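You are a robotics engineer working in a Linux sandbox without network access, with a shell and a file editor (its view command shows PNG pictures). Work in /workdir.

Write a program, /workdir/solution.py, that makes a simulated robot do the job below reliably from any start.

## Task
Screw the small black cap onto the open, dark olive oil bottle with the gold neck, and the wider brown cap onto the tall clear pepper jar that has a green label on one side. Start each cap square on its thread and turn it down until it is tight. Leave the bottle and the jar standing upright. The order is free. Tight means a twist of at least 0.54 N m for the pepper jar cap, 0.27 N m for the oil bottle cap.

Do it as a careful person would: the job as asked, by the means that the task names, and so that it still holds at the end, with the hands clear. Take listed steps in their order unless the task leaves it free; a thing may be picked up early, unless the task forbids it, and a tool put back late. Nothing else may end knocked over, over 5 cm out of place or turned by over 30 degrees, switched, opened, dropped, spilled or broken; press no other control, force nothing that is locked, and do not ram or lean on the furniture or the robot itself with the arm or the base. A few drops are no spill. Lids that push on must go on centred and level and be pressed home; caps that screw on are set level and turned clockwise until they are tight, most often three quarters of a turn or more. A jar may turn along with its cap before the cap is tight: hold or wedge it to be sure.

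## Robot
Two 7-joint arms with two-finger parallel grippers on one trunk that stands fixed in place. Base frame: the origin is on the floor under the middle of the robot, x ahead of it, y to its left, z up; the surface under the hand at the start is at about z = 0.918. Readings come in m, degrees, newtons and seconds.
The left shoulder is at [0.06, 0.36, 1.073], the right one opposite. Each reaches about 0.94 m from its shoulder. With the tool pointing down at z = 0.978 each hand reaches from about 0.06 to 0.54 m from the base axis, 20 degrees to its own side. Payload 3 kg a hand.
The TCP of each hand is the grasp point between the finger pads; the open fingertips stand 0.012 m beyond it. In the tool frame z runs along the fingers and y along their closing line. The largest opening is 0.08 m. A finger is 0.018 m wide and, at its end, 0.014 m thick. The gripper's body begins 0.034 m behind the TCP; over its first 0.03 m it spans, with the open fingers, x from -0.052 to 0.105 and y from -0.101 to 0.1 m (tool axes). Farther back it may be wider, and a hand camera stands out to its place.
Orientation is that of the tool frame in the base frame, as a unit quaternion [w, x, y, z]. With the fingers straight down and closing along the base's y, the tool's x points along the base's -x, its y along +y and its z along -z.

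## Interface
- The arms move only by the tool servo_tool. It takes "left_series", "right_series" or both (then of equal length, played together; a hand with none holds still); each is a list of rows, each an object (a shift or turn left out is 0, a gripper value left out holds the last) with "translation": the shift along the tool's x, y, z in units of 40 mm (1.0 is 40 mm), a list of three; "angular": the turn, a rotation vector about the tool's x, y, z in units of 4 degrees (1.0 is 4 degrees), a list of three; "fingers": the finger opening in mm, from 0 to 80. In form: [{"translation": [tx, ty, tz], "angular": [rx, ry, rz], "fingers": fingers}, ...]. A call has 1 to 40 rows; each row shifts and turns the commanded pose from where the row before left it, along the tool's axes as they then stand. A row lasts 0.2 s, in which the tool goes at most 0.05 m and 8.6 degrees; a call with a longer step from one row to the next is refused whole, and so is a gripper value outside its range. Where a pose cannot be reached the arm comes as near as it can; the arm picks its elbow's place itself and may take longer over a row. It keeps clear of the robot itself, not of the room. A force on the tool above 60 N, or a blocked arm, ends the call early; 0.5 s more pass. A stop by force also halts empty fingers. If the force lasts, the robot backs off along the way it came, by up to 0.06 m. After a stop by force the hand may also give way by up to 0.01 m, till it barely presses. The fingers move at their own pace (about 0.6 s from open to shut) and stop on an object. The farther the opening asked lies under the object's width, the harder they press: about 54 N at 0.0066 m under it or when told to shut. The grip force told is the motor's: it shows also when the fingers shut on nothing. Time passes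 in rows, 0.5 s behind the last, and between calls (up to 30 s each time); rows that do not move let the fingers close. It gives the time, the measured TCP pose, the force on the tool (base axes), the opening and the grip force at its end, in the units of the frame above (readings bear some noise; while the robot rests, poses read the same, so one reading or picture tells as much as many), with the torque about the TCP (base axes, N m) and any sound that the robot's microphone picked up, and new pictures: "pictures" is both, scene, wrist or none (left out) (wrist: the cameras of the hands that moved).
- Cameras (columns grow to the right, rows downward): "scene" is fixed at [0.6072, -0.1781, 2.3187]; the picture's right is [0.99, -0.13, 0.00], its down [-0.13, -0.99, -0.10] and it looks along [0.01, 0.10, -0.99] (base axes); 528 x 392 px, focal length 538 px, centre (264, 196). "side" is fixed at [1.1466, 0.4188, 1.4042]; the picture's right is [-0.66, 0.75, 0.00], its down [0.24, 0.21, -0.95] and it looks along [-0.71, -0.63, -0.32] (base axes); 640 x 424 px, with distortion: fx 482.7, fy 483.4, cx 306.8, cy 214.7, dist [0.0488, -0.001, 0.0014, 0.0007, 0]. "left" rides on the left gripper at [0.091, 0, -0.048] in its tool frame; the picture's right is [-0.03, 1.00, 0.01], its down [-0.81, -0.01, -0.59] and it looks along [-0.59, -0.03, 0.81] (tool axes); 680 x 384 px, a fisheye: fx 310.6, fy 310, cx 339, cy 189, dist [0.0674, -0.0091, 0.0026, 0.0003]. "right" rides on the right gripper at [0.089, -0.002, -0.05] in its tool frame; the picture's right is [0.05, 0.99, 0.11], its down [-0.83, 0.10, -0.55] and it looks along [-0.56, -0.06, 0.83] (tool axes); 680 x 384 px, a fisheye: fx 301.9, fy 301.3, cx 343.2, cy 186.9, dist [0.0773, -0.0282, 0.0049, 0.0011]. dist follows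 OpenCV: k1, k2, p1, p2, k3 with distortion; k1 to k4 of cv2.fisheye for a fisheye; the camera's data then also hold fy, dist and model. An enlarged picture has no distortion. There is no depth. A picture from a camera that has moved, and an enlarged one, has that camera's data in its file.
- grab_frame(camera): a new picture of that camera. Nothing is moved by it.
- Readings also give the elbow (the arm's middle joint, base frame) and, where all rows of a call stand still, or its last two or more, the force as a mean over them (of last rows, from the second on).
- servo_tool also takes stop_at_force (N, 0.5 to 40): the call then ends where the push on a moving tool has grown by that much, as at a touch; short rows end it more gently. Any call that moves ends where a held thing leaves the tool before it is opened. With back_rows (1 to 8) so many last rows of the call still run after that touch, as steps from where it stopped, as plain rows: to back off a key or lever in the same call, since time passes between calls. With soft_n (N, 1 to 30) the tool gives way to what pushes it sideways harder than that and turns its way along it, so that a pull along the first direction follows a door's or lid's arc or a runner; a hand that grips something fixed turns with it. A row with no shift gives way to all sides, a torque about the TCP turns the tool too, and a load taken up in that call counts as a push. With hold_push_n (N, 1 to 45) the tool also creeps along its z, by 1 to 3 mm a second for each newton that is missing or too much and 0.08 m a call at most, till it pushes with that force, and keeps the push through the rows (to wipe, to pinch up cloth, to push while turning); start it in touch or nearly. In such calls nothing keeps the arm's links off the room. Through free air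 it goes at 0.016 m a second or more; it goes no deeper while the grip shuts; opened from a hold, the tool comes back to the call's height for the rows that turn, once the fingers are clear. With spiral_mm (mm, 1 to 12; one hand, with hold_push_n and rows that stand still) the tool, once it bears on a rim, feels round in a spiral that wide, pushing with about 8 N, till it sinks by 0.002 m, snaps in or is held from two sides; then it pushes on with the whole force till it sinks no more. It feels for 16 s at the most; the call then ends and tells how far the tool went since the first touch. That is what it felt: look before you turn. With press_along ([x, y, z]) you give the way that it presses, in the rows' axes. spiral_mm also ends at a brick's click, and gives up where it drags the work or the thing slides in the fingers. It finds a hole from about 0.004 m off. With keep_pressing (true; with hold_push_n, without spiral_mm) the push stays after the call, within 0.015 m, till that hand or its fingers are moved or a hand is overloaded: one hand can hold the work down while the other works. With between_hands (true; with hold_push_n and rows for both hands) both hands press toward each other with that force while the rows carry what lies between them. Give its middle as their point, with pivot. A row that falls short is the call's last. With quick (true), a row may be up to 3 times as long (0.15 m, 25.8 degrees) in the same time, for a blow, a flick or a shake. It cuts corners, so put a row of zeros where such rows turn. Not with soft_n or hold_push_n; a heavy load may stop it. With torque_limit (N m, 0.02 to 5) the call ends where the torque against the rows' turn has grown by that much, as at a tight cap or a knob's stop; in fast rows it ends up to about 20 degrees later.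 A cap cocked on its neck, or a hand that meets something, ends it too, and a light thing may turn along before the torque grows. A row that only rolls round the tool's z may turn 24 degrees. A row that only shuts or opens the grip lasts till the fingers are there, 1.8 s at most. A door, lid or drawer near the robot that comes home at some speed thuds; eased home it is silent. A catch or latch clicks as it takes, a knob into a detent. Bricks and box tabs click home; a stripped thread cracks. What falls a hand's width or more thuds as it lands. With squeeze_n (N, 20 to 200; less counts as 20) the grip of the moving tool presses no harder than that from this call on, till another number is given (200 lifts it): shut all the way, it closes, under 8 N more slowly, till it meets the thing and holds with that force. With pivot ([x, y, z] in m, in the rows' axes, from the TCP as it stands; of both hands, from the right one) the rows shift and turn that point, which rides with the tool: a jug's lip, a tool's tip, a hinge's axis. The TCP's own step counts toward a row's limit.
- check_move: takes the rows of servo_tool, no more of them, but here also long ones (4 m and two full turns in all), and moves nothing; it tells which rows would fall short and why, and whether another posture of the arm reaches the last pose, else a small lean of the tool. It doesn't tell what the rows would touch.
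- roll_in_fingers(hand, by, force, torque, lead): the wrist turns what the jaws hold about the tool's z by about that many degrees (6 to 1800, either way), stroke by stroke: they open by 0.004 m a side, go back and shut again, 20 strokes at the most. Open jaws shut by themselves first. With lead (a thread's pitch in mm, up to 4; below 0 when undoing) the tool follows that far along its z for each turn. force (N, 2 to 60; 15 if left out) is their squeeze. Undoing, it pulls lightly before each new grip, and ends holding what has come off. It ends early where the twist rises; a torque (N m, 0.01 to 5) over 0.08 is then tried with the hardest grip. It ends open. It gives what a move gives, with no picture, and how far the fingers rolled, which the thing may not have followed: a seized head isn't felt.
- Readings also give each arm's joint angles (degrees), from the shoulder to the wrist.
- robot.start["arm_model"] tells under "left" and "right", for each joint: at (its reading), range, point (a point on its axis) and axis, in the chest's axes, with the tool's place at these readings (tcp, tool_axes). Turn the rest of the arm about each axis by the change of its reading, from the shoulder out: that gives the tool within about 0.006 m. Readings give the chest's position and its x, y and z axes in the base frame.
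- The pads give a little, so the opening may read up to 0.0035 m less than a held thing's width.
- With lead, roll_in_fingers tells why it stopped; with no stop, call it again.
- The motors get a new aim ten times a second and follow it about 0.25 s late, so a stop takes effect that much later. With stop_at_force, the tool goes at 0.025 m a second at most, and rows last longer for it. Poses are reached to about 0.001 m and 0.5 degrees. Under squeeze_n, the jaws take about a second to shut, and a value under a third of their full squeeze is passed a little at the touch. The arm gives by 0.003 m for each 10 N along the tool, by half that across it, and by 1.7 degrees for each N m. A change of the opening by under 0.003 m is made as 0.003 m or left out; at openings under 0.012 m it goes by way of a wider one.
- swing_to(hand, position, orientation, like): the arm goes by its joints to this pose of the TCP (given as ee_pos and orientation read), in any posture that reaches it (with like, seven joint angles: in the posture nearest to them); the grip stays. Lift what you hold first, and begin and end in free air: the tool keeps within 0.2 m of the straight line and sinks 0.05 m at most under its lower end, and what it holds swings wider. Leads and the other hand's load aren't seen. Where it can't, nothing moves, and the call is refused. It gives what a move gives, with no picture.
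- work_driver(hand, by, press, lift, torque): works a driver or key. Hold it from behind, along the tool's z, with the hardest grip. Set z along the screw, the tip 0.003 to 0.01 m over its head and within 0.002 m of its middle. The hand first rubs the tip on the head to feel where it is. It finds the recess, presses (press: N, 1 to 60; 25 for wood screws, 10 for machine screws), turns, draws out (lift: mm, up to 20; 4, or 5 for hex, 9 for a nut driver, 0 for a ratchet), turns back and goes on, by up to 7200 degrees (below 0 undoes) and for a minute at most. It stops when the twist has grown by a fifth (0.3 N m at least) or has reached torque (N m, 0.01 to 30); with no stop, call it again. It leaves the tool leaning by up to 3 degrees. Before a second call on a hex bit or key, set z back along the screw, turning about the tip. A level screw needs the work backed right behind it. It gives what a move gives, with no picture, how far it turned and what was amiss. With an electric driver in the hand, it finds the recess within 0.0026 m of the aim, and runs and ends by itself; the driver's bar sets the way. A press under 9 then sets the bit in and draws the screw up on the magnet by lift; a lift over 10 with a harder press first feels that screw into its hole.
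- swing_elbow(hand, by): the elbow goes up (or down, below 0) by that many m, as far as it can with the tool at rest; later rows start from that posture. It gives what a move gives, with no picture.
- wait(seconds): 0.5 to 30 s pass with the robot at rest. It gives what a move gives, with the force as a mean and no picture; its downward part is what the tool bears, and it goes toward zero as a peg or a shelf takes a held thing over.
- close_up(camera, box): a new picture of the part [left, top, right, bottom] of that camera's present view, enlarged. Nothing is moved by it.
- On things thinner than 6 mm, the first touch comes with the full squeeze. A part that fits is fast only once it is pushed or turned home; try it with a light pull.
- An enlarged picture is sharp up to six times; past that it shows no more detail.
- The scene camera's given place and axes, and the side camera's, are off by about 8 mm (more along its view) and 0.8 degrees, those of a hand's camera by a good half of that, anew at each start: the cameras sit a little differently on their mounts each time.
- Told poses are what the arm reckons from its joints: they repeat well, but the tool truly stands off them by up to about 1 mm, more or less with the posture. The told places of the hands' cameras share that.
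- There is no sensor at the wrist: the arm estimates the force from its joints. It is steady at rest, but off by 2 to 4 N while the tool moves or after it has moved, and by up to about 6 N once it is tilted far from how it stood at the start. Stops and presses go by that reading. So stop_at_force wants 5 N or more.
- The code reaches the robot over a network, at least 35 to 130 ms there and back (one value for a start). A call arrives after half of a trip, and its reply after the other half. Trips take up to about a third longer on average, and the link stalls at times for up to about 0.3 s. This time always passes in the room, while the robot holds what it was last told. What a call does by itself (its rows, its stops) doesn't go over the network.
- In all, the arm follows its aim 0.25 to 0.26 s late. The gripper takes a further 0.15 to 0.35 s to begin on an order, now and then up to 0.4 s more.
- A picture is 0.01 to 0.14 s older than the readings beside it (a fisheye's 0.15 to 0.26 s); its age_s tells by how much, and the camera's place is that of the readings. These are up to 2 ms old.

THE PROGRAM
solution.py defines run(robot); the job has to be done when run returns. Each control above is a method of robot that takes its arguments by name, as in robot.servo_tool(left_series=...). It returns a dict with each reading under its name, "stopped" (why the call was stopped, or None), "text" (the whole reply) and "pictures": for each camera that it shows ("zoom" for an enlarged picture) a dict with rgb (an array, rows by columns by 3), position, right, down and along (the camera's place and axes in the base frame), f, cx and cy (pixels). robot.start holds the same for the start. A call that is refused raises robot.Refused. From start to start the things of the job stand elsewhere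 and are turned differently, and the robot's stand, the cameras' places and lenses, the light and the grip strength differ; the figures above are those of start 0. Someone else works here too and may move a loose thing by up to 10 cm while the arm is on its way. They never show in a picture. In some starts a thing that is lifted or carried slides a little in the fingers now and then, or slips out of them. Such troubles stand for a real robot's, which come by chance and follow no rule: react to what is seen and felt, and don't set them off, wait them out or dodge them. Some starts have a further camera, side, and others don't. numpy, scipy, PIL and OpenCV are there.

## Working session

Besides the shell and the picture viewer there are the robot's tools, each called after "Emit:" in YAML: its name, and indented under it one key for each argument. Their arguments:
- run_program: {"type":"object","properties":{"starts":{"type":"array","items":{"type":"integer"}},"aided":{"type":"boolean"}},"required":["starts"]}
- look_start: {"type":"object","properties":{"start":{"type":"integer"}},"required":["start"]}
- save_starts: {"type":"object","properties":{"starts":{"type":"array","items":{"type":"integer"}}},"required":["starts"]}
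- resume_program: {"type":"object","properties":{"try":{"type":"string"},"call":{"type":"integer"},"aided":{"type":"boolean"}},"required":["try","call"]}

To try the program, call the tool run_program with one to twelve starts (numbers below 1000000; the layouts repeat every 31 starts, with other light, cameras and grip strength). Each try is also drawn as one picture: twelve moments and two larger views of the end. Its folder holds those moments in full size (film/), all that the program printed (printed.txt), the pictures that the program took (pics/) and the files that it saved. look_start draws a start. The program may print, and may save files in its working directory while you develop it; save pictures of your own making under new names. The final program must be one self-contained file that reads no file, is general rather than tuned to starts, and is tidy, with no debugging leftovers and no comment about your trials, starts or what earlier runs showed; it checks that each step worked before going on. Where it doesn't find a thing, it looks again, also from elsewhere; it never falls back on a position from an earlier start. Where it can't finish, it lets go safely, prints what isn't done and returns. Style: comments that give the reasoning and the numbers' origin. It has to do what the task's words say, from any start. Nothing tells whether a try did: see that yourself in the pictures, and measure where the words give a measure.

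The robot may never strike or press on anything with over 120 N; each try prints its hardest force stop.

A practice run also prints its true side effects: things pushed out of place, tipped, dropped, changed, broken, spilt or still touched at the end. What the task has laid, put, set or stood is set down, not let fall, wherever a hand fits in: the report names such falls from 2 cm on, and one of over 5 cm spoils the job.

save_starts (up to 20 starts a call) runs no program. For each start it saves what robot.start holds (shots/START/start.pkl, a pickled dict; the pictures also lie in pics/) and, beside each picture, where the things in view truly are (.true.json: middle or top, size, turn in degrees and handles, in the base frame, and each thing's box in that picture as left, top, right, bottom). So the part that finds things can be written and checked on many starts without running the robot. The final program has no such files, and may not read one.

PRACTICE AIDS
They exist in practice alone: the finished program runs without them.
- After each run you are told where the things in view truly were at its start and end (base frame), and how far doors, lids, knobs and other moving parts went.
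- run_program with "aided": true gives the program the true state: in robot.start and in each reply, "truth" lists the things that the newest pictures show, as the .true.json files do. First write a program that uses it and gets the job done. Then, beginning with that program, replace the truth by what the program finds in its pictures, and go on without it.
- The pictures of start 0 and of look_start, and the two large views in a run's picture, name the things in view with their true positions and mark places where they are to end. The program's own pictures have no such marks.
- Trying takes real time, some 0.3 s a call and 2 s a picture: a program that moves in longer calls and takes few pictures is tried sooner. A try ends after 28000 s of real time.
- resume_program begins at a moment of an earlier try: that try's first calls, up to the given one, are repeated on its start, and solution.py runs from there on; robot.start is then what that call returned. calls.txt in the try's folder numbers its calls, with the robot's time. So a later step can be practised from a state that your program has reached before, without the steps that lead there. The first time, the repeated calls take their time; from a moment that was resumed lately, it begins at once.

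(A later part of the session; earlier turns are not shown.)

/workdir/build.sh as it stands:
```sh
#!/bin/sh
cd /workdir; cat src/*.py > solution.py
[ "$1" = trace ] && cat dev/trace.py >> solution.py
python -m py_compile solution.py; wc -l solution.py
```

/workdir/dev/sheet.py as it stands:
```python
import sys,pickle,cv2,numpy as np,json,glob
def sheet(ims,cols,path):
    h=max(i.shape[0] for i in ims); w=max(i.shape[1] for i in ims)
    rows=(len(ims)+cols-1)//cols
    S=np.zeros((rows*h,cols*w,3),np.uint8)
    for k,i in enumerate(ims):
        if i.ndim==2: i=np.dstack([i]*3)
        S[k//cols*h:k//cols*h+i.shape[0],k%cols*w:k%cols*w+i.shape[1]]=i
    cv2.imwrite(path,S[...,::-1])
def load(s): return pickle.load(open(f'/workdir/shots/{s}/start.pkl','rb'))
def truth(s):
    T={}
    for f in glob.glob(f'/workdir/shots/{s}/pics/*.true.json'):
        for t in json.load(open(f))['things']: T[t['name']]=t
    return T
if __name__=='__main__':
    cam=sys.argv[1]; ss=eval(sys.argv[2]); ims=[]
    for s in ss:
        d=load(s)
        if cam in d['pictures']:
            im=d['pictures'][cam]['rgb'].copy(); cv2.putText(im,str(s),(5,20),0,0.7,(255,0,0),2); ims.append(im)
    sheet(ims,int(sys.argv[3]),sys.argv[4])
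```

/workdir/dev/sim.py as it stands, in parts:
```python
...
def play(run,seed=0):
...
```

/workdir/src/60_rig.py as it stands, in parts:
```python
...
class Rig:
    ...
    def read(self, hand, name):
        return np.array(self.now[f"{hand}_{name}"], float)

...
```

```bash
cd /workdir && cat src/70_job.py; cat dev/trace.py; cat dev/sim.py
```

```text
# ---------------------------------------------------------------------------------------------
# The job
# ---------------------------------------------------------------------------------------------

# The left hand's survey (x, y, z, yaw, pitch): all above the hands' starting height, and with
# enough turning to show how the camera sits.  The right hand takes the mirror images in an order
# that keeps the hands 0.4 m apart.
STATIONS = np.array([(0.44, 0.42, 1.42, 20, 90), (0.30, 0.45, 1.45, 35, 92), (0.30, 0.50, 1.42, -25, 78),
                     (0.30, 0.27, 1.50, -15, 88), (0.30, 0.08, 1.42, 0, 75), (0.43, 0.04, 1.40, 35, 85),
                     (0.56, 0.17, 1.37, 10, 85), (0.44, 0.25, 1.47, -35, 86), (0.62, 0.32, 1.37, -55, 80),
                     (0.47, 0.46, 1.40, -30, 95), (0.55, 0.50, 1.46, -20, 60), (0.52, 0.20, 1.48, 15, 60)])
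RIGHT_ORDER = [6, 5, 4, 3, 2, 1, 0, 9, 8, 7, 11, 10]
ELSEWHERE = np.array([-0.03, 0.08, 0.01, 20, -4])  # a share of this is added to the stations of a later survey
# The share of an outline that has to lie on edges.  A true fit has 0.55 to 0.95, a chance one up
# to 0.25 in a whole survey and up to 0.45 in a single picture.
SEEN_IN_SURVEY, SEEN = 0.35, 0.5
HOP = 0.008  # a cap that has landed on the rim is lifted by this much
PATIENCE = 6  # failures after which a vessel is given up


class Job:
    def __init__(self, robot):
        self.rig = Rig(robot)
        self.vessels = [Bottle(), Jar()]
        self.caps = [vessel.cap for vessel in self.vessels]
        self.planner = None
        self.current = None  # the vessel that is being worked on
        self.away = []  # vessels that have to go back, the last first
        self.engaged = {}  # grasp and opening of each hand that is nearer to a thing than its stand-off

    # ----- Seeing

    def tour(self, stations):
        """Both hands' pictures from all stations."""
        rig, views = self.rig, []
        tours = {"left": stations, "right": stations[RIGHT_ORDER] * (1, -1, 1, -1, 1)}
        for hand in HANDS:
            rig.shift(hand, np.array([-0.05, 0, 1.4 - rig.pose(hand)[0][2]]), step=0.03)
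            if not self.held(hand):
                rig.fingers(hand, 0.08)
        for number in range(len(stations)):
            legs = {hand: (rig.pose(hand), (tour[number, :3], tool_axes(*tour[number, 3:])))
                    for hand, tour in tours.items()}
            count = max(12, *(rig.row_count(*leg, 0.04, 7) for leg in legs.values()))
            series = {f"{hand}_series": rig.rows(*leg, count) + [{}] for hand, leg in legs.items()}
            if rig.call("servo_tool", pictures="wrist", **series):
                raise Trouble(f"the survey was stopped: {rig.now['stopped']}")
            views += [rig.view(hand, HANDS) for hand in HANDS]
        return views

    def survey(self, stations):
        """Find the things, and map the rest."""
        views = self.tour(stations)
        self.rig.mounts.update({hand: mount for hand, mount in calibrate(views).items() if not self.held(hand)})
        points = edge_points(views)
        found = {}
        for vessel in self.vessels:
            cap = vessel.cap
            found[vessel] = vessel.locate(views, seeds_for(vessel, points, COUNTER), 0.01)
            if not vessel.tight and cap.grasp is None:
                loose = cap.locate(views, seeds_for(cap, points, COUNTER), 0.01)
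                on_top = cap.fit(views, found[vessel][0] + vessel.cap_offset(), 0, 0.003)
                vessel.capped = on_top[2] > max(loose[2], SEEN)
                if not vessel.capped:
                    found[cap] = loose
        for thing, (_, _, share) in list(found.items()):
            if share < SEEN_IN_SURVEY:
                print(f"The {thing.name} is not to be seen standing on the counter.")
                thing.pos = None
                del found[thing]
        if not found:
            raise Trouble("none of the things is to be seen")
        counter = np.median([pos[2] for pos, _, _ in found.values()])
        for thing, (pos, yaw, _) in found.items():
            self.note(thing, *thing.fit(views, np.r_[pos[:2], counter], yaw, 1e-5)[:2])
        things = [thing for thing in self.vessels + self.caps if thing.pos is not None]
        self.planner = Planner(Room(views, points, counter, things))

    def note(self, thing, pos, yaw):
        """A vessel belongs where it was first seen, or where someone else has put it since."""
        if thing.pos is None or norm(pos - thing.pos) > 0.02:
            thing.doubts = 0
            if thing not in self.away:
                thing.home = pos, yaw
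        thing.put(pos, yaw)

    def look(self, hand, thing, view=None):
        """Measure the thing afresh.  Trouble if it has been moved, since the plan then is stale; but
        once a survey has found it unmoved after that, a poorer picture will do."""
        pos, yaw, share = thing.fit([view or self.rig.fresh_view(hand)], thing.pos, thing.yaw, 0.001)
        if share < SEEN - 0.1 * thing.doubts or norm(pos - thing.pos) > 0.012:
            thing.doubts += 1
            raise Trouble(f"the {thing.name} is not where it should be")
        self.note(thing, pos, yaw)

    def look_past(self, hand, vessel):
        """Measure how the cap hangs in the hand, for it may have slid, and the vessel beyond it;
        tells whether that has stayed.  One picture for both, so that the camera's errors cancel."""
        rig, cap = self.rig, vessel.cap
        view, (tcp, tool) = rig.fresh_view(hand), rig.pose(hand)
        self.check_load(cap)
        pos = cap.risen(view, tcp + tool @ cap.hangs, -np.arange(0.004, cap.height, 0.004))
        cap.hangs = (pos - tcp) @ tool
        view.hide(*cap.sphere(pos))
        try:
            self.look(hand, vessel, view)
        except Trouble:  # a search 10 cm round saves a survey with the cap in the hand
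            pos, yaw, share = vessel.locate([view], vessel.pos + 0.035 * GRID, 1e-5)
            if share < SEEN + 0.1:
                raise
            self.note(vessel, pos, yaw)
            return False
        return True

    # ----- Coming and going

    def held(self, hand):
        return [cap for cap in self.caps if cap.grasp is not None and cap.grasp.hand == hand]

    def check_load(self, cap):
        if not self.rig.holds(cap.grasp.hand, cap.grasp.width):
            raise Trouble(f"the {cap.name} slipped out of the fingers")

    def go(self, hand, q):
        rig = self.rig
        start, gap = rig.read(hand, "joint angles"), rig.read(hand, "finger_gap")
        if abs(start - q).max() > 4 or norm(tool_pose(hand, q)[0] - rig.pose(hand)[0]) > 0.008:
            rig.swing(hand, self.planner.route(hand, start, q, gap, rig.body(OTHER[hand]), self.held(hand)))

    def take(self, thing, grasp, opening):
        """Look from the stand-off and again from just outside the thing, then close on it."""
        rig, hand = self.rig, str(grasp.hand)
        if OTHER[hand] not in self.engaged:
            self.go(OTHER[hand], REST)
        rig.fingers(hand, opening)
        self.go(hand, grasp.entry)
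        self.look(hand, thing)
        self.engaged[hand] = grasp, opening
        outside = grasp.rise * UP if grasp.rise else 0.6 * grasp.away
        rig.move(hand, (thing.pos + grasp.offset + outside, grasp.tool))
        self.look(hand, thing)
        tcp = thing.pos + grasp.offset
        if rig.move(hand, (tcp + outside, grasp.tool), (tcp, grasp.tool), step=0.005, stop_at_force=10):
            if norm(rig.pose(hand)[0] - tcp) > 0.004:
                raise Trouble(f"the fingers met something on their way to the {thing.name}")
        rig.fingers(hand, 0)
        if not rig.holds(hand, grasp.width):
            raise Trouble(f"the fingers did not close on the {thing.name}")
        return hand

    def leave(self, hand):
        """Go back to the stand-off the way the hand came; it opens first, unless it carries a cap."""
        grasp, opening = self.engaged.pop(hand)
        if not self.held(hand):
            self.rig.fingers(hand, opening)
        tcp, tool = self.rig.pose(hand)
        above = tcp + grasp.rise * UP
        self.rig.move(hand, (above, tool), (above - (STAND_OFF - grasp.rise) * tool[:, 2], tool), step=0.012)

    def set_down(self, hand, height):
        """Lower what the hand holds until it bears; it may have slid in the fingers."""
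        return self.rig.shift(hand, -(height + 0.004) * UP, step=0.002, stop_at_force=6)

    # ----- The steps

    def carry(self, vessel, grasp, way, lift):
        rig = self.rig
        hand = self.take(vessel, grasp, 0.08)
        way = way + np.linspace(1, 0, len(way))[:, None] * (vessel.pos - way[0])
        poses = carried(grasp, way, lift)
        if vessel not in self.away:
            self.away.append(vessel)
        try:
            rig.move(hand, poses[0], step=0.006)
            rig.move(hand, *poses[1:], step=0.012, turn=4)
        except Trouble:
            if rig.holds(hand, grasp.width):  # back to where it stood
                reached = np.argmin([norm(tcp - rig.pose(hand)[0]) for tcp, _ in poses])
                rig.move(hand, *poses[:max(reached, 1)][::-1], step=0.012, turn=4)
            raise
        finally:
            if rig.holds(hand, grasp.width):
                self.set_down(hand, rig.pose(hand)[0][2] - grasp.offset[2] - vessel.pos[2])
        vessel.put(way[-1], vessel.yaw + grasp.turn)
        self.leave(hand)
        self.look(hand, vessel)

    def pick_up(self, vessel):
        cap, (pick, _) = vessel.cap, self.planner.capping(vessel)[1]
        hand = self.take(cap, pick, cap.opening)
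        tcp, tool = self.rig.pose(hand)
        cap.grasp, cap.hangs = pick, (cap.pos - tcp) @ tool * (1, 0, 1)  # the fingers centre it
        if abs(cap.pos[2] - vessel.pos[2]) < 0.004:  # seen from so near, it gives the counter's height best
            vessel.pos = np.r_[vessel.pos[:2], cap.pos[2]]
        self.leave(hand)

    def lay_down(self, cap):
        grasp, hand = self.planner.laying(cap), str(cap.grasp.hand)
        self.go(hand, grasp.entry)
        self.engaged[hand] = grasp, cap.opening
        self.rig.move(hand, (cap.pos + CAP_RISE * UP - grasp.tool @ cap.hangs, grasp.tool))
        self.set_down(hand, CAP_RISE)
        cap.grasp = None
        self.leave(hand)

    def seat(self, vessel):
        """Bring the held cap, level, over the vessel and leave it sitting on the thread."""
        cap, hand = vessel.cap, str(vessel.cap.grasp.hand)
        with vessel.imagined(vessel.pos, vessel.yaw, capped=True):
            cost, seat = self.planner.placing([cap, vessel])
        if cost == np.inf:
            self.lay_down(cap)
            return

        def on_rim():
            return vessel.pos + vessel.height * UP - seat.tool @ cap.hangs

        self.go(hand, seat.entry)
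        if not self.look_past(hand, vessel):
            return
        self.engaged[hand] = seat, cap.opening
        for _ in range(4):
            self.rig.move(hand, (on_rim() + (SLIDE + 0.005) * UP, seat.tool))
            if not self.look_past(hand, vessel):
                self.leave(hand)
                return
            if self.lower_level(hand, vessel, on_rim(), seat.tool) or self.hook_on(hand, vessel, on_rim(), seat.tool):
                cap.grasp, vessel.capped = None, True
                vessel.put(vessel.pos, vessel.yaw)
                self.leave(hand)
                self.look(hand, cap)
                return
        self.leave(hand)
        self.lay_down(cap)
        raise Trouble(f"the {cap.name} did not go over the neck")

    def lower_level(self, hand, vessel, tcp, tool):
        """Lower the cap straight through tcp, where it is level with the rim.  Short legs take up
        the joints' backlash and correct for it."""
        return self.lower(hand, vessel, tcp, [(tcp + air * UP, tool) for air in (0.008, 0.005, 0.002)])

    def hook_on(self, hand, vessel, tcp, tool):
        """The black cap has under 1 mm of play, so it may land on the rim.  Then one edge is dipped
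        past the lip, 3 mm outside it, and drawn against the neck, which centres the two from 2 mm
        off.  The cap is level again 6 mm down, long before the thread."""
        rig, cap = self.rig, vessel.cap
        tcp = np.r_[tcp[:2], rig.pose(hand)[0][2] - HOP]  # the rim's height, as it was just felt
        lever, ways = -tool @ cap.hangs, []
        for axis in (tool[:, 1], -tool[:, 1]):  # dips along the camera's view, where the aim is worst
            poses = [(tcp - lever + turned(lever, axis, lean) + out * np.cross(axis, UP)
                      + (0.92 * cap.radius * np.sin(np.radians(lean)) - dip) * UP, turned(tool.T, axis, lean).T)
                     for out, dip, lean in ((0.003, -0.005, 12), (0.003, 0.0018, 12), (-0.001, 0.003, 12),
                                            (-0.001, 0.004, 6), (0, 0.006, 0))]
            _, costs = self.planner.trace(hand, rig.read(hand, "joint angles")[None], poses, 2 * cap.radius,
                                          [cap, vessel])
            ways.append((costs.max(), poses))
        cost, poses = cheapest(ways)
        return cost < np.inf and self.lower(hand, vessel, tcp, poses)

    def lower(self, hand, vessel, tcp, poses):
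        """Take the cap through the poses and on down until it bears.  Tells whether that is on the
        thread; if not, it is lifted off again."""
        rig, cap, depth = self.rig, vessel.cap, vessel.height - vessel.seat
        for pose in poses + [(tcp - (depth + 0.004) * UP, poses[-1][1])]:
            if rig.move(hand, pose, step=0.0025, turn=2, stop_at_force=6.5):
                break
        self.check_load(cap)
        if rig.pose(hand)[0][2] < tcp[2] - 0.7 * depth:
            return True
        # A cap that has slid on the way down may be on the thread all the same, and then the
        # vessel comes up with it.
        rig.shift(hand, HOP * UP)
        view, (tcp, tool) = rig.fresh_view(hand), rig.pose(hand)
        view.hide(*cap.sphere(tcp + tool @ cap.hangs - depth * UP))
        caught = (vessel.risen(view, vessel.pos, [HOP - 0.001]) - vessel.pos)[2] > HOP / 2
        if caught:
            self.set_down(hand, HOP)
        return caught

    def tighten(self, vessel):
        """Hold the vessel, run its cap down in strokes, and pull it tight with a fresh grip."""
        rig, cap = self.rig, vessel.cap
        hold, turn = self.planner.tightening(vessel)[1]
        holder = self.take(vessel, hold, 0.08)
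        hand = self.take(cap, turn, cap.opening)
        start, total, snug = rig.pose(hand)[0], 0.0, False

        def pose(angle):
            return start - LEAD * min(total + angle, THREAD) * UP, tool_axes(turn.yaw - angle, turn.pitch, turn.flip)

        def load():
            return (rig.twist(hand, cap.pos) - rig.twist(holder, cap.pos)) / 2

        for _ in range(6 + int(2 * THREAD / turn.stroke)):
            idle, stopped = load(), False
            if snug:  # plain rows, since a stop slackens both arms; each adds 0.1 to 0.3 N m
                for _ in range(24):
                    tcp, tool = rig.pose(hand)
                    rig.move(hand, (tcp, turned(tool.T, UP, -0.7).T))
                    if load() - idle > vessel.twist + 0.3:
                        break
            else:  # slowly where the thread may end: a stop takes 0.25 s
                brisk = np.clip(THREAD - 50 - total, 0, turn.stroke)
                if brisk > 0:
                    stopped = rig.move(hand, pose(brisk), torque_limit=0.4)
                if brisk < turn.stroke and not stopped:
                    stopped = rig.move(hand, pose(turn.stroke), turn=1.5, torque_limit=vessel.twist + 0.1)
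            total += wrap(turn.yaw + 90 * turn.flip - bearing(rig.pose(hand)[1][:, 1]))
            # What the torque drops by as the fingers open is free of the readings' offsets.
            twist = load()
            rig.fingers(hand, cap.opening)
            twist -= load()
            print(f"stroke: total {total:.0f} twist {twist:.2f} stopped {stopped} snug {snug}")
            if snug and twist > vessel.twist + 0.12:  # three times the noise
                break
            snug = stopped or twist > vessel.twist
            rig.move(hand, pose(0), turn=8)
            rig.fingers(hand, 0)
        else:
            raise Trouble(f"the {cap.name} does not get tight")
        self.leave(hand)
        self.leave(holder)
        vessel.tight = True
        self.look(hand, vessel)
        print(f"The {cap.name} is tight on the {vessel.name}: {twist:.2f} N m after {total:.0f} degrees.")

    # ----- Their order

    def choose(self, todo):
        """Cost, carry (or None) and vessel of the easiest way to get on."""
        costs = {vessel: self.planner.work(vessel) for vessel in todo}
        begun = [vessel for vessel in todo if (vessel.capped or vessel in self.away) and costs[vessel] < np.inf]
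        vessel = min(begun or todo, key=costs.get)
        if begun or costs[vessel] < 7:
            return costs[vessel], None, vessel
        return cheapest((*self.planner.fetching(vessel), vessel) for vessel in todo)

    def make_room(self, vessel, other):
        """Carry the other vessel to where it does not keep the hands from this one."""
        cost, carry = self.planner.parking(other, vessel)
        if cost < np.inf:
            with other.imagined(carry[1][-1], other.yaw + carry[0].turn, other.capped):
                cost = (self.planner.returning if vessel.tight else self.planner.fetching)(vessel)[0]
        if cost == np.inf:
            raise Trouble(f"the hands find no way to deal with the {vessel.name}")
        self.carry(other, *carry)

    def step(self):
        """Do the next thing; tells whether there was any."""
        standing = [vessel for vessel in self.vessels if vessel.pos is not None]
        self.away = [vessel for vessel in self.away if vessel not in standing or not vessel.at_home()]
        todo = [vessel for vessel in standing
                if not vessel.tight and vessel.cap.pos is not None and vessel.failures < PATIENCE]
        waiting = [vessel for vessel in self.away if vessel in standing and vessel not in todo]
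        for self.current in self.vessels:
            if self.current.cap.grasp is not None:
                if self.current in todo:
                    self.seat(self.current)
                else:
                    self.lay_down(self.current.cap)
                return True
        if not todo and not waiting:
            return False
        cost, carry, vessel = self.choose(todo) if todo else (np.inf, None, waiting[0])
        for done in reversed(waiting):  # it goes home as soon as it is no more of a hindrance there
            with done.imagined(*done.home, done.capped):
                harmless = not todo or self.choose(todo)[0] < cost + 1
            way_home = self.planner.returning(done) if harmless else (np.inf, None)
            if way_home[0] < np.inf:
                (cost, carry), vessel = way_home, done
                break
        self.current = vessel
        if cost == np.inf:
            self.make_room(vessel, standing[standing.index(vessel) - 1])
        elif carry:
            self.carry(vessel, *carry)
        elif vessel.capped:
            self.tighten(vessel)
        else:
            self.pick_up(vessel)
        return True

    def withdraw(self):
        """Get both hands clear, as far as that goes."""
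        for cap in self.caps:
            if cap.grasp is not None and not self.rig.holds(cap.grasp.hand, cap.grasp.width):
                cap.grasp = None
        for hand in reversed(list(self.engaged)):
            with suppress(Trouble):
                self.leave(hand)
        for hand in sorted(HANDS, key=lambda hand: -self.rig.pose(hand)[0][2]) if self.planner else ():
            with suppress(Trouble):
                self.go(hand, REST)

    def left_to_do(self):
        return ([f"the {vessel.cap.name} is not tight on the {vessel.name}" for vessel in self.vessels
                 if not vessel.tight] + [f"the {vessel.name} is not back in its place" for vessel in self.away])


def run(robot):
    job = Job(robot)
    for elsewhere in np.resize((0, 0.3, 1), 2 * PATIENCE):
        try:
            job.current = None
            job.survey(STATIONS + elsewhere * ELSEWHERE)
            for _ in range(20):  # twice what the job takes
                if not job.step():
                    break
        except Trouble as trouble:
            print(f"Looking again, since {trouble}.")
            if job.current:
                job.current.failures += 1
        job.withdraw()
        if not job.left_to_do():
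            return
    for cap in job.held("left") + job.held("right"):
        with suppress(Trouble):
            job.lay_down(cap)
    job.withdraw()
    print("Not done:", "; ".join(job.left_to_do()))


# ======================= DEV ONLY =======================
import pickle, time, traceback, os
np.set_printoptions(precision=4, suppress=True, linewidth=200)
_LOG = open('log.txt', 'w'); _T0 = time.time(); _TRUTH = {}; _N = [0]; _FITS = []; _RIG = []
_NAMES = {'oil bottle': 'olive oil bottle', 'pepper jar': 'pepper jar', 'black cap': 'oil bottle cap', 'brown cap': 'pepper jar cap'}
def _log(*a): print('%4.0f' % (time.time() - _T0), *a, file=_LOG, flush=True)
_call = Rig.call
def _call2(self, control, **a):
    _RIG[:] = [self]
    r = _call(self, control, **a); _N[0] += 1
    if control == 'grab_frame' or a.get('pictures'):
        _TRUTH.clear()
        for t in self.now.get('truth', []): _TRUTH[t['name']] = t
    if control in ('servo_tool', 'swing_to'):
        h = a.get('hand') or ('left' if 'left_series' in a else 'right'); o = OTHER[h]
        extra = [l for l in self.now['text'].split('\n') if not l.startswith(('left', 'right', 't:', 'chest'))]
        _log('  #%d t%.0f' % (_N[0], self.now['t']), control[:5], h[0], len(a.get(h + '_series', [])), {k: round(v, 2) for k, v in a.items() if k in ('stop_at_force', 'torque_limit')} or '',
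             self.read(h, 'ee_pos'), 'yaw %.1f' % bearing(self.pose(h)[1][:, 1]), 'F', self.now[h + '_ft_force'], 'Tz', self.now[h + '_torque'][2], 'oF', self.now[o + '_ft_force'], 'oTz', self.now[o + '_torque'][2],
             'gap', self.now[h + '_finger_gap'], self.now[h + '_gripper_force'],
             'dq %.0f' % abs(self.read(h, 'joint angles') - a['like']).max() if 'like' in a else '', self.read(h, 'joint angles').round().tolist() if r and 'blocked' in r else '', r or '', ' '.join(extra)[:200])
    return r
Rig.call = _call2
_vinit = View.__init__
def _vinit2(self, picture, *a): _vinit(self, picture, *a); self.picture = picture
View.__init__ = _vinit2
def _pack(v): return dict(picture={k: x for k, x in v.picture.items() if k != 'rgb'}, hand=v.hand, pose=v.hand_pose, png=cv2.imencode('.png', np.dstack([v.rgb, np.uint8(v.free * 255 + .5)]))[1])
_cal = calibrate
def calibrate(views):
    m = _cal(views); _log('mounts', m)
    pickle.dump(dict(views=[_pack(v) for v in views], mounts=m), open('survey%d.pkl' % _N[0], 'wb'))
    return m
_fit = Thing.fit; _depth = [0]
def _err(self, r):
    t = _TRUTH.get(_NAMES.get(self.name))
    return '' if not t else 'ERR %s yaw %.1f tilt %s' % (((r[0] - np.r_[t['centre'][:2], t['foot_top_z'][0]]) * 1000).round(1), wrap(r[1] - t['yaw']), t['tilt'])
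def _fit2(self, views, pos, yaw, *a, **k):
    r = _fit(self, views, pos, yaw, *a, **k)
    if not _depth[0]:
        _log('fit', self.name, len(views), r[0], 'moved', ((r[0] - pos) * 1000).round(1), 'yaw %.1f share %.2f' % r[1:3], _err(self, r))
        if len(views) < 5:
            _FITS.append(dict(name=self.name, view=_pack(views[-1]), mount=_RIG[0].mounts[views[-1].hand], pos=pos, yaw=yaw, out=r, truth=dict(_TRUTH), n=_N[0], pose=_RIG[0].pose(views[-1].hand), gap=_RIG[0].read(views[-1].hand, 'finger_gap')))
    return r
Thing.fit = _fit2
_locate = Thing.locate
def _locate2(self, *a, **k):
    _depth[0] += 1; r = _locate(self, *a, **k); _depth[0] -= 1
    _log('locate', self.name, r[0], 'yaw %.1f share %.2f' % r[1:3], _err(self, r)); return r
Thing.locate = _locate2
_risen = Thing.risen
def _risen2(self, view, pos, rises):
    _depth[0] += 1; r = _risen(self, view, pos, rises); sh = self.fit([view], r, self.yaw, .0003)[2]; _depth[0] -= 1
    _log('fit risen', self.name, r, 'moved', ((r - pos) * 1000).round(1), 'share %.2f' % sh, _err(self, (r, self.yaw)))
    _FITS.append(dict(name=self.name, view=_pack(view), mount=_RIG[0].mounts[view.hand], pos=pos, yaw=self.yaw, out=(r, self.yaw, sh), truth=dict(_TRUTH), n=_N[0], pose=_RIG[0].pose(view.hand), gap=_RIG[0].read(view.hand, 'finger_gap')))
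    return r
Thing.risen = _risen2
def _g(o): return '[%s y%.0f p%.0f f%d h%.3f c%.1f %s]' % (o.hand[0], wrap(o.yaw), o.pitch, o.flip, o.offset[2], o.cost, getattr(o, 'stroke', '')) if isinstance(o, Options) else getattr(o, 'name', o if np.ndim(o) == 0 else o[-1])
def _wrap(name):
    f = getattr(Job, name)
    def g(self, *a, **k):
        _log('==', name.upper(), *[_g(x) for x in a]); r = f(self, *a, **k)
        if name == 'survey': pickle.dump((self.planner.room.heights, self.planner.room.bare, self.planner.room.counter, [(t.pos, t.yaw) for t in self.planner.room.things]), open('room%d.pkl' % _N[0], 'wb'))
        return r
    setattr(Job, name, g)
for _n in ('survey', 'take', 'carry', 'seat', 'tighten', 'put_back', 'withdraw', 'lay_down'): _wrap(_n)
_tinit = Trouble.__init__
def _tinit2(self, *a): _tinit(self, *a); _log('!! TROUBLE', *a)
Trouble.__init__ = _tinit2
_print = print
def print(*a, **k):
    if 'file' not in k: _log('>>', *a)
    if 'file' in k or not str(a[0]).startswith('stroke'): _print(*a, **k)
_run = run
def run(robot):
    try: _run(robot)
    except Exception: print(traceback.format_exc()[-900:])
    pickle.dump(_FITS, open('fits.pkl', 'wb')); print('calls', _N[0], 'real %.0f' % (time.time() - _T0))
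# offline: play the planner's decisions on saved rooms
exec(open('/workdir/dev/lib.py').read())
class Sim(Job):
    def __init__(s,P,T):
        s.planner=P; s.vessels=T[:2]; s.caps=T[2:]; s.away=[]; s.log=[]; s.q={h:REST for h in HANDS}
    def go(s,h,q,gap=.08):
        h=str(h)
        if abs(s.q[h]-q).max()>1: s.planner.route(h,s.q[h],q,gap,body(OTHER[h],s.q[OTHER[h]]),s.held(h))
        s.q[h]=q
    def carry(s,v,g,way,lift):
        s.go(OTHER[g.hand],REST); s.go(g.hand,g.entry)
        if v not in s.away: s.away.append(v)
        poses=carried(g,way,lift); e,T=poses[-1][0]-lift*UP,poses[-1][1]
        p,c=s.planner.trace(str(g.hand),g.entry[None],[(v.pos+g.offset+k*g.away,g.tool) for k in (.5,0)]+poses+[(e-k*T[:,2],T) for k in (0,.03,.08)],.08,v.parts())
        s.q[str(g.hand)]=p[0,-1]; v.put(way[-1]+np.r_[rng.normal(0,.0015,2),0],v.yaw+g.turn+rng.normal(0,.5)); s.log.append('%s>(%.2f %.2f) l%.0f c%.1f'%(v.name[0],*way[-1][:2],lift*100,c.max())+'H'*int(v.at_home()))
    def pick_up(s,v):
        c,(pick,_)=s.planner.capping(v); s.go(OTHER[pick.hand],REST); s.go(pick.hand,pick.entry,v.cap.opening); v.cap.grasp=pick; s.log.append('cap%s %.1f'%(v.name[0],c))
    def seat(s,v):
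        with v.imagined(v.pos,v.yaw,True): c,g=s.planner.placing([v.cap,v])
        s.go(g.hand,g.entry,2*v.cap.radius); v.cap.grasp=None; v.capped=True; v.put(v.pos+np.r_[rng.normal(0,.001,2),0],v.yaw)
    def tighten(s,v):
        c,(hold,turn)=s.planner.tightening(v); s.go(turn.hand,REST); s.go(hold.hand,hold.entry); s.q[str(hold.hand)]=hold.q; s.go(turn.hand,turn.entry,v.cap.opening); s.q[str(hold.hand)]=hold.entry
        v.tight=True; v.put(v.pos,v.yaw); s.log.append('tight%s %.1f'%(v.name[0],c)); s.go(turn.hand,REST)
def play(run,seed=0):
    global rng
    rng=np.random.default_rng(seed); P,T=room_of(run); t0=time.time(); note=''
    if seed:
        t=T[rng.integers(4)]
        for _ in range(100):
            p=t.pos+heading(rng.uniform(0,360))*rng.uniform(.04,.1)
            if P.room.distance(p[None]+.01*UP,[t])[0]>t.radius+.015 and P.room.bare[P.room.cell(p)]>t.radius: t.put(p,t.yaw); t.home=p,t.yaw; note='%s@(%.2f %.2f)'%(t.name,*p[:2]); break
    J=Sim(P,T)
    try:
        for _ in range(20):
            if not J.step(): break
        for h in sorted(HANDS,key=lambda h:-tool_pose(h,J.q[h])[0][2]): J.go(h,REST)
    except Trouble as e: J.log.append('!! %s'%e)
    print(run,seed,note,'%.0fs'%(time.time()-t0),'FAIL' if J.left_to_do() else '','; '.join(J.log),flush=True); return J
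if __name__=='__main__':
    for run in sorted(r.split('/')[-1][:-4] for a in sys.argv[2:] for r in glob.glob(f'/workdir/out/rooms/{a}.pkl')):
        if 1:
            for seed in eval(sys.argv[1]): play(run,seed)
```

```bash
cd /workdir && sed -i "s/'tighten', 'put_back',/'tighten', 'make_room',/" dev/trace.py && ./build.sh trace && ls out/rooms && export OMP_NUM_THREADS=1 OPENBLAS_NUM_THREADS=1 && (timeout 560 python dev/sim.py '[0]' '030*' > out/s1.txt 2>&1 & timeout 560 python dev/sim.py '[0]' '025*' > out/s2.txt 2>&1; wait); cat out/s1.txt out/s2.txt
```

```text
1732 solution.py
024_start0.0.pkl
024_start0.1.pkl
024_start2.0.pkl
024_start2.1.pkl
024_start6.0.pkl
024_start6.1.pkl
024_start9.0.pkl
024_start9.1.pkl
025_start1.0.pkl
025_start10.0.pkl
025_start10.1.pkl
025_start12.0.pkl
025_start12.1.pkl
025_start13.0.pkl
025_start15.0.pkl
025_start15.1.pkl
025_start3.0.pkl
025_start3.1.pkl
025_start4.0.pkl
025_start4.1.pkl
025_start5.0.pkl
025_start5.1.pkl
025_start7.0.pkl
025_start7.1.pkl
025_start8.0.pkl
025_start9.0.pkl
025_start9.1.pkl
030_start11.0.pkl
030_start14.0.pkl
030_start14.1.pkl
030_start16.0.pkl
030_start16.1.pkl
030_start18.0.pkl
030_start18.1.pkl
030_start20.0.pkl
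030_start20.1.pkl
030_start22.0.pkl
030_start25.0.pkl
030_start3.0.pkl
030_start11.0 0  4s  capo 1.6; tighto 2.5; capp 2.0; tightp 3.4
030_start14.0 0  87s  o>(0.69 0.13) l3 c0.0; capo 1.5; tighto 1.2; o>(0.90 0.14) l3 c0.0H; p>(0.71 -0.13) l3 c0.0; capp 2.4; tightp 1.9; p>(0.73 0.45) l3 c0.0H
030_start14.1 0  98s  capo 2.3; tighto 1.2; o>(0.79 -0.22) l3 c0.0; p>(0.71 0.27) l3 c0.0; capp 0.7; tightp 4.9; p>(0.74 0.46) l3 c0.0H; o>(0.70 0.13) l3 c0.0H
030_start16.0 0  7s  capo 0.7; tighto 2.6; capp 0.8; tightp 2.8
030_start16.1 0  7s  capp 0.5; tightp 3.0; capo 2.1; tighto 2.8
030_start18.0 0  96s  o>(0.71 0.20) l3 c0.0; capo 2.5; tighto 1.5; o>(0.89 0.15) l3 c0.0H; p>(0.77 0.02) l5 c0.0; capp 3.9; tightp 5.8; p>(0.76 0.50) l3 c0.0H
030_start18.1 0  9s  capp 1.2; tightp 5.7; o>(0.74 -0.11) l3 c0.0; capo 3.4; tighto 1.7; o>(0.89 0.15) l3 c0.0H
030_start20.0 0  69s  capo 0.7; tighto 1.1; p>(0.45 0.18) l5 c3.5; capp 2.0; tightp 2.2; p>(0.55 -0.11) l3 c0.6H
030_start20.1 0  90s  capo 2.5; tighto 1.1; p>(0.44 0.18) l5 c3.6; capp 2.0; tightp 2.3; p>(0.55 -0.11) l3 c0.6H
030_start22.0 0  40s  capp 0.6; tightp 3.8; o>(0.68 0.16) l15 c0.0; capo 2.4; tighto 1.3; o>(0.68 0.39) l15 c0.0H
030_start25.0 0  49s  capo 1.5; tighto 3.0; p>(0.70 0.04) l15 c0.5; capp 1.1; tightp 2.3; p>(0.65 0.42) l15 c0.2H
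025_start1.0 0  7s  capo 0.6; tighto 1.3; capp 2.8; tightp 5.8
025_start10.0 0  133s  o>(0.65 0.09) l3 c1.7; capo 0.5; tighto 1.1; o>(0.91 0.12) l3 c1.1H; p>(0.53 0.28) l3 c0.0; capp 3.9; tightp 3.0; p>(0.83 0.23) l3 c0.0H
025_start10.1 0  20s  capp 1.3; tightp 2.9; o>(0.61 0.10) l3 c0.8; capo 1.9; tighto 1.1; o>(0.91 0.12) l3 c0.0H
025_start12.0 0  5s  capp 0.7; tightp 6.3; o>(0.69 -0.17) l3 c0.1; capo 1.0; tighto 2.3; o>(0.85 0.19) l3 c0.0H
025_start12.1 0  32s  capo 1.8; tighto 1.3; p>(0.72 -0.03) l8 c5.6; capp 1.7; tightp 3.4; p>(0.73 0.23) l3 c3.7H
025_start13.0 0  5s  capo 2.9; tighto 1.0; capp 1.7; tightp 2.3
025_start15.0 0  6s  capo 1.7; tighto 1.2; capp 3.7; tightp 2.7
025_start15.1 0  7s  capo 2.3; tighto 1.2; capp 1.5; tightp 2.6
025_start3.0 0  10s  capo 0.8; tighto 2.8; p>(0.49 0.09) l3 c0.0; capp 1.5; tightp 2.1; p>(0.52 -0.04) l3 c0.0H
025_start3.1 0  13s  capo 2.1; tighto 2.8; p>(0.47 0.11) l3 c0.0; capp 0.9; tightp 2.1; p>(0.52 -0.04) l3 c0.0H
025_start4.0 0  72s  p>(0.74 0.04) l3 c0.4; capp 1.4; tightp 2.7; p>(0.72 0.36) l3 c0.1H; o>(0.70 0.21) l3 c0.4; capo 2.6; tighto 1.6; o>(0.96 0.20) l3 c0.6H
025_start4.1 0  28s  capo 2.0; tighto 1.8; p>(0.74 0.04) l3 c0.6; capp 1.4; tightp 3.6; p>(0.72 0.36) l3 c0.0H
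025_start5.0 0  6s  capo 0.7; tighto 1.0; capp 0.7; tightp 3.0
025_start5.1 0  6s  capo 0.7; tighto 1.0; capp 0.8; tightp 2.9
025_start7.0 0  100s  o>(0.68 0.25) l3 c0.0; capo 0.6; tighto 2.3; o>(0.94 0.23) l3 cinfH; p>(0.68 0.27) l3 c0.0; capp 2.7; tightp 2.9; p>(0.64 0.60) l3 c0.0H
025_start7.1 0  6s  capo 2.3; tighto 1.5; capp 1.4; tightp 2.8
025_start8.0 0  60s  o>(0.63 -0.03) l3 c0.0; capo 1.2; tighto 1.9; o>(0.68 0.55) l3 c0.0H; p>(0.68 -0.02) l3 c0.0; capp 1.3; tightp 2.5; p>(0.81 0.31) l3 c0.0H
```

```bash
cd /workdir && export OMP_NUM_THREADS=1 OPENBLAS_NUM_THREADS=1 && cat dev/lib.py && python - <<'E' 2>&1 | head -60
import sys; sys.argv=['x']
__name__='x'
exec(open('/workdir/dev/sim.py').read())
import cProfile,pstats
cProfile.runctx("play('025_start7.0')",globals(),globals(),'/tmp/p.prof')
p=pstats.Stats('/tmp/p.prof'); p.sort_stats('cumtime').print_stats(32)
E
```

```text
import glob,pickle,json,sys,time
for f in sorted(glob.glob('/workdir/src/*.py')): exec(compile(open(f).read(),f,'exec'))
sys.path.insert(0,'/workdir/dev')
from sheet import sheet,truth
np.set_printoptions(precision=4,suppress=True,linewidth=200)
STARTS=[0,1,2,3,4,5,6,7,8,9,10,11,12,14,17,18,19,20,21,22,24,25,27,29]
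def survey(s):
    d=pickle.load(open(glob.glob(f'/workdir/runs/01[45]_start{s}/survey.pkl')[0],'rb')); V=[]
    for r in d:
        sp=[body(h,np.array(r[h+'_joint angles'])) for h in HANDS]
        for h in HANDS:
            v=View(r['pictures'][h],h,(np.array(r[h+'_ee_pos']),Rotation.from_quat(np.roll(r[h+'_orientation'],-1)).as_matrix())); v.hide(np.vstack([c for c,_ in sp]),np.concatenate([x for _,x in sp])+0.003); V.append(v)
    return V
def calibrated(s):
    V=survey(s); M=pickle.load(open('/workdir/out/mounts.pkl','rb'))[s]
    for v in V: v.remount(M[v.hand])
    return V
NAMES = {'oil bottle': 'olive oil bottle', 'pepper jar': 'pepper jar', 'black cap': 'oil bottle cap', 'brown cap': 'pepper jar cap'}
def unpack(p,mount):
    im=cv2.imdecode(p['png'],-1); v=View(dict(p['picture'],rgb=im[...,:3]),p['hand'],p.get('pose')); v.free[:]=im[...,3]/255; v.remount(mount); return v
def make(name): 
    b,j=Bottle(),Jar(); return {t.name:t for t in (b,j,b.cap,j.cap)}[name]
def fits(run):
    F=pickle.load(open(f'/workdir/runs/{run}/fits.pkl','rb'))
    for f in F: f['v']=unpack(f['view'],f['mount']); f['run']=run
    return F
def overlay(v,items,k=2):
    im=cv2.resize(v.rgb,None,fx=k,fy=k,interpolation=cv2.INTER_CUBIC)
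    m=cv2.resize(v.free,None,fx=k,fy=k)>0.5; im[m^(cv2.erode(m.astype(np.uint8),np.ones((3,3)))>0)]=(0,0,255)
    for t,pos,yaw,col in items:
        for p in v.project(t.in_view(v,pos,yaw)[0]): cv2.circle(im,(int((p[0]+.5)*k),int((p[1]+.5)*k)),1,col,-1)
    return im
def tpos(t): return np.r_[t['centre'][:2],t['foot_top_z'][0]]
def surveys(run):
    out=[]
    for f in sorted(glob.glob(f'/workdir/runs/{run}/survey*.pkl'),key=lambda f:int(f.split('survey')[1][:-4])):
        d=pickle.load(open(f,'rb')); out.append(([unpack(p,d['mounts'][p['hand']]) for p in d['views']],d['mounts']))
    return out
def orbit(s):
    V,M=surveys(f'020_start{s}')[0]; O=pickle.load(open(f'/workdir/runs/020_start{s}/orbit.pkl','rb'))
    for o in O: o['v']=unpack(o['view'],M[o['view']['hand']])
    return V,M,O

def fill_poses(V,O):
    "older saves lack the hand's pose: derive it from the camera's told pose"
    for h in HANDS:
        own=[o for o in O if o['v'].hand==h]
        t=np.mean([(o['pose'][0]-o['v'].told[0])@o['v'].told[1] for o in own],0); R=Rotation.from_matrix([o['v'].told[1].T@o['pose'][1] for o in own]).mean().as_matrix()
        for v in V+[o['v'] for o in own]:
            if v.hand==h: v.hand_pose=(v.told[0]+v.told[1]@t,v.told[1]@R)
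def orbits():
    R=pickle.load(open('/workdir/out/orbit_mounts.pkl','rb'))
    for s in (2,0,9):
        V,M,O=orbit(s); fill_poses(V,O); N=[o['v'] for o in O]
        for v in V+N: v.remount(R[s][v.hand])
        T={}
        for o in O: T.update(o['truth'])
        yield s,V,N,T

def room_of(run,k=0):
    "rebuild a planner from a run's saved room"
    f=f'/workdir/out/rooms/{run}.pkl' if '.' in run else sorted(glob.glob(f'/workdir/runs/{run}/room*.pkl'),key=lambda f:int(f.split('room')[1][:-4]))[k]
    heights,bare,counter,places=pickle.load(open(f,'rb')); b,j=Bottle(),Jar(); T=[b,j,b.cap,j.cap]
    for t,(p,y) in zip(T,places): t.put(p,y); t.home=(p,y)
    r=Room.__new__(Room); r.counter,r.things,r.heights,r.bare=counter,T,heights,bare; r.cells=Room.CELLS+counter*UP
    levels=np.arange(62)*.01
    r.gaps=ndimage.distance_transform_edt((levels>heights[...,None]+.005)|(heights==0)[...,None],.01)
    return Planner(r),T

def survey_k(run,k):
    f=sorted(glob.glob(f'/workdir/runs/{run}/survey*.pkl'),key=lambda f:int(f.split('survey')[1][:-4]))[k]
    d=pickle.load(open(f,'rb')); return [unpack(p,d['mounts'][p['hand']]) for p in d['views']]
025_start7.0 0  118s  o>(0.68 0.25) l3 c0.0; capo 0.6; tighto 2.3; o>(0.94 0.23) l3 cinfH; p>(0.68 0.27) l3 c0.0; capp 2.7; tightp 2.9; p>(0.64 0.60) l3 c0.0H
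Tue Jan  5 05:04:38 2027    /tmp/p.prof

         69807332 function calls (69801421 primitive calls) in 117.671 seconds

   Ordered by: cumulative time
   List reduced from 408 to 32 due to restriction <32>

   ncalls  tottime  percall  cumtime  percall filename:lineno(function)
        1    0.000    0.000  117.671  117.671 {built-in method builtins.exec}
        1    0.000    0.000  117.671  117.671 <string>:1(<module>)
        1    0.000    0.000  117.670  117.670 <string>:24(play)
       11    0.000    0.000  117.495   10.681 /workdir/src/70_job.py:348(step)
        8    0.000    0.000  114.046   14.256 /workdir/src/70_job.py:329(choose)
 2561/229    0.004    0.000  110.526    0.483 /workdir/src/50_plan.py:43(cheapest)
 2579/247    0.010    0.000  110.525    0.447 {built-in method builtins.min}
        9    0.000    0.000  110.524   12.280 /workdir/src/70_job.py:336(<genexpr>)
        5    0.004    0.001  110.523   22.105 /workdir/src/50_plan.py:235(fetching)
        5    0.040    0.008  109.141   21.828 /workdir/src/50_plan.py:209(moving)
      268    0.014    0.000   99.118    0.370 /workdir/src/50_plan.py:178(work)
     1916    0.453    0.000   84.555    0.044 /workdir/src/50_plan.py:78(grasps)
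     9899    4.159    0.000   70.868    0.007 /workdir/src/50_plan.py:51(leeway)
     1418    0.040    0.000   69.153    0.049 /workdir/src/50_plan.py:102(cap_grasps)
      268    0.058    0.000   56.346    0.210 /workdir/src/50_plan.py:115(capping)
     2323    0.175    0.000   52.539    0.023 /workdir/src/50_plan.py:67(trace)
      242    0.055    0.000   43.838    0.181 /workdir/src/50_plan.py:160(tightening)
    54870    2.171    0.000   30.115    0.001 /workdir/src/20_arm.py:25(links)
    11588    3.553    0.000   27.850    0.002 /workdir/src/50_plan.py:37(apart)
    11879    1.157    0.000   24.995    0.002 /workdir/src/40_room.py:105(distance)
      344    0.017    0.000   23.714    0.069 /workdir/src/50_plan.py:148(strokes)
     7807    1.765    0.000   23.455    0.003 /workdir/src/20_arm.py:107(follow)
   353878    6.853    0.000   20.756    0.000 /workdir/src/10_head.py:66(turned)
   190539   17.977    0.000   17.977    0.000 {method 'reduce' of 'numpy.ufunc' objects}
    74087    0.056    0.000   16.631    0.000 {method 'min' of 'numpy.ndarray' objects}
    31441   14.159    0.000   16.241    0.001 /workdir/src/35_things.py:77(distance)
    21678    2.805    0.000   15.866    0.001 /workdir/src/20_arm.py:45(body)
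      498    0.008    0.000   15.460    0.031 /workdir/src/50_plan.py:111(vessel_grasps)
       59    0.005    0.000   14.446    0.245 /workdir/src/50_plan.py:192(carrying)
```

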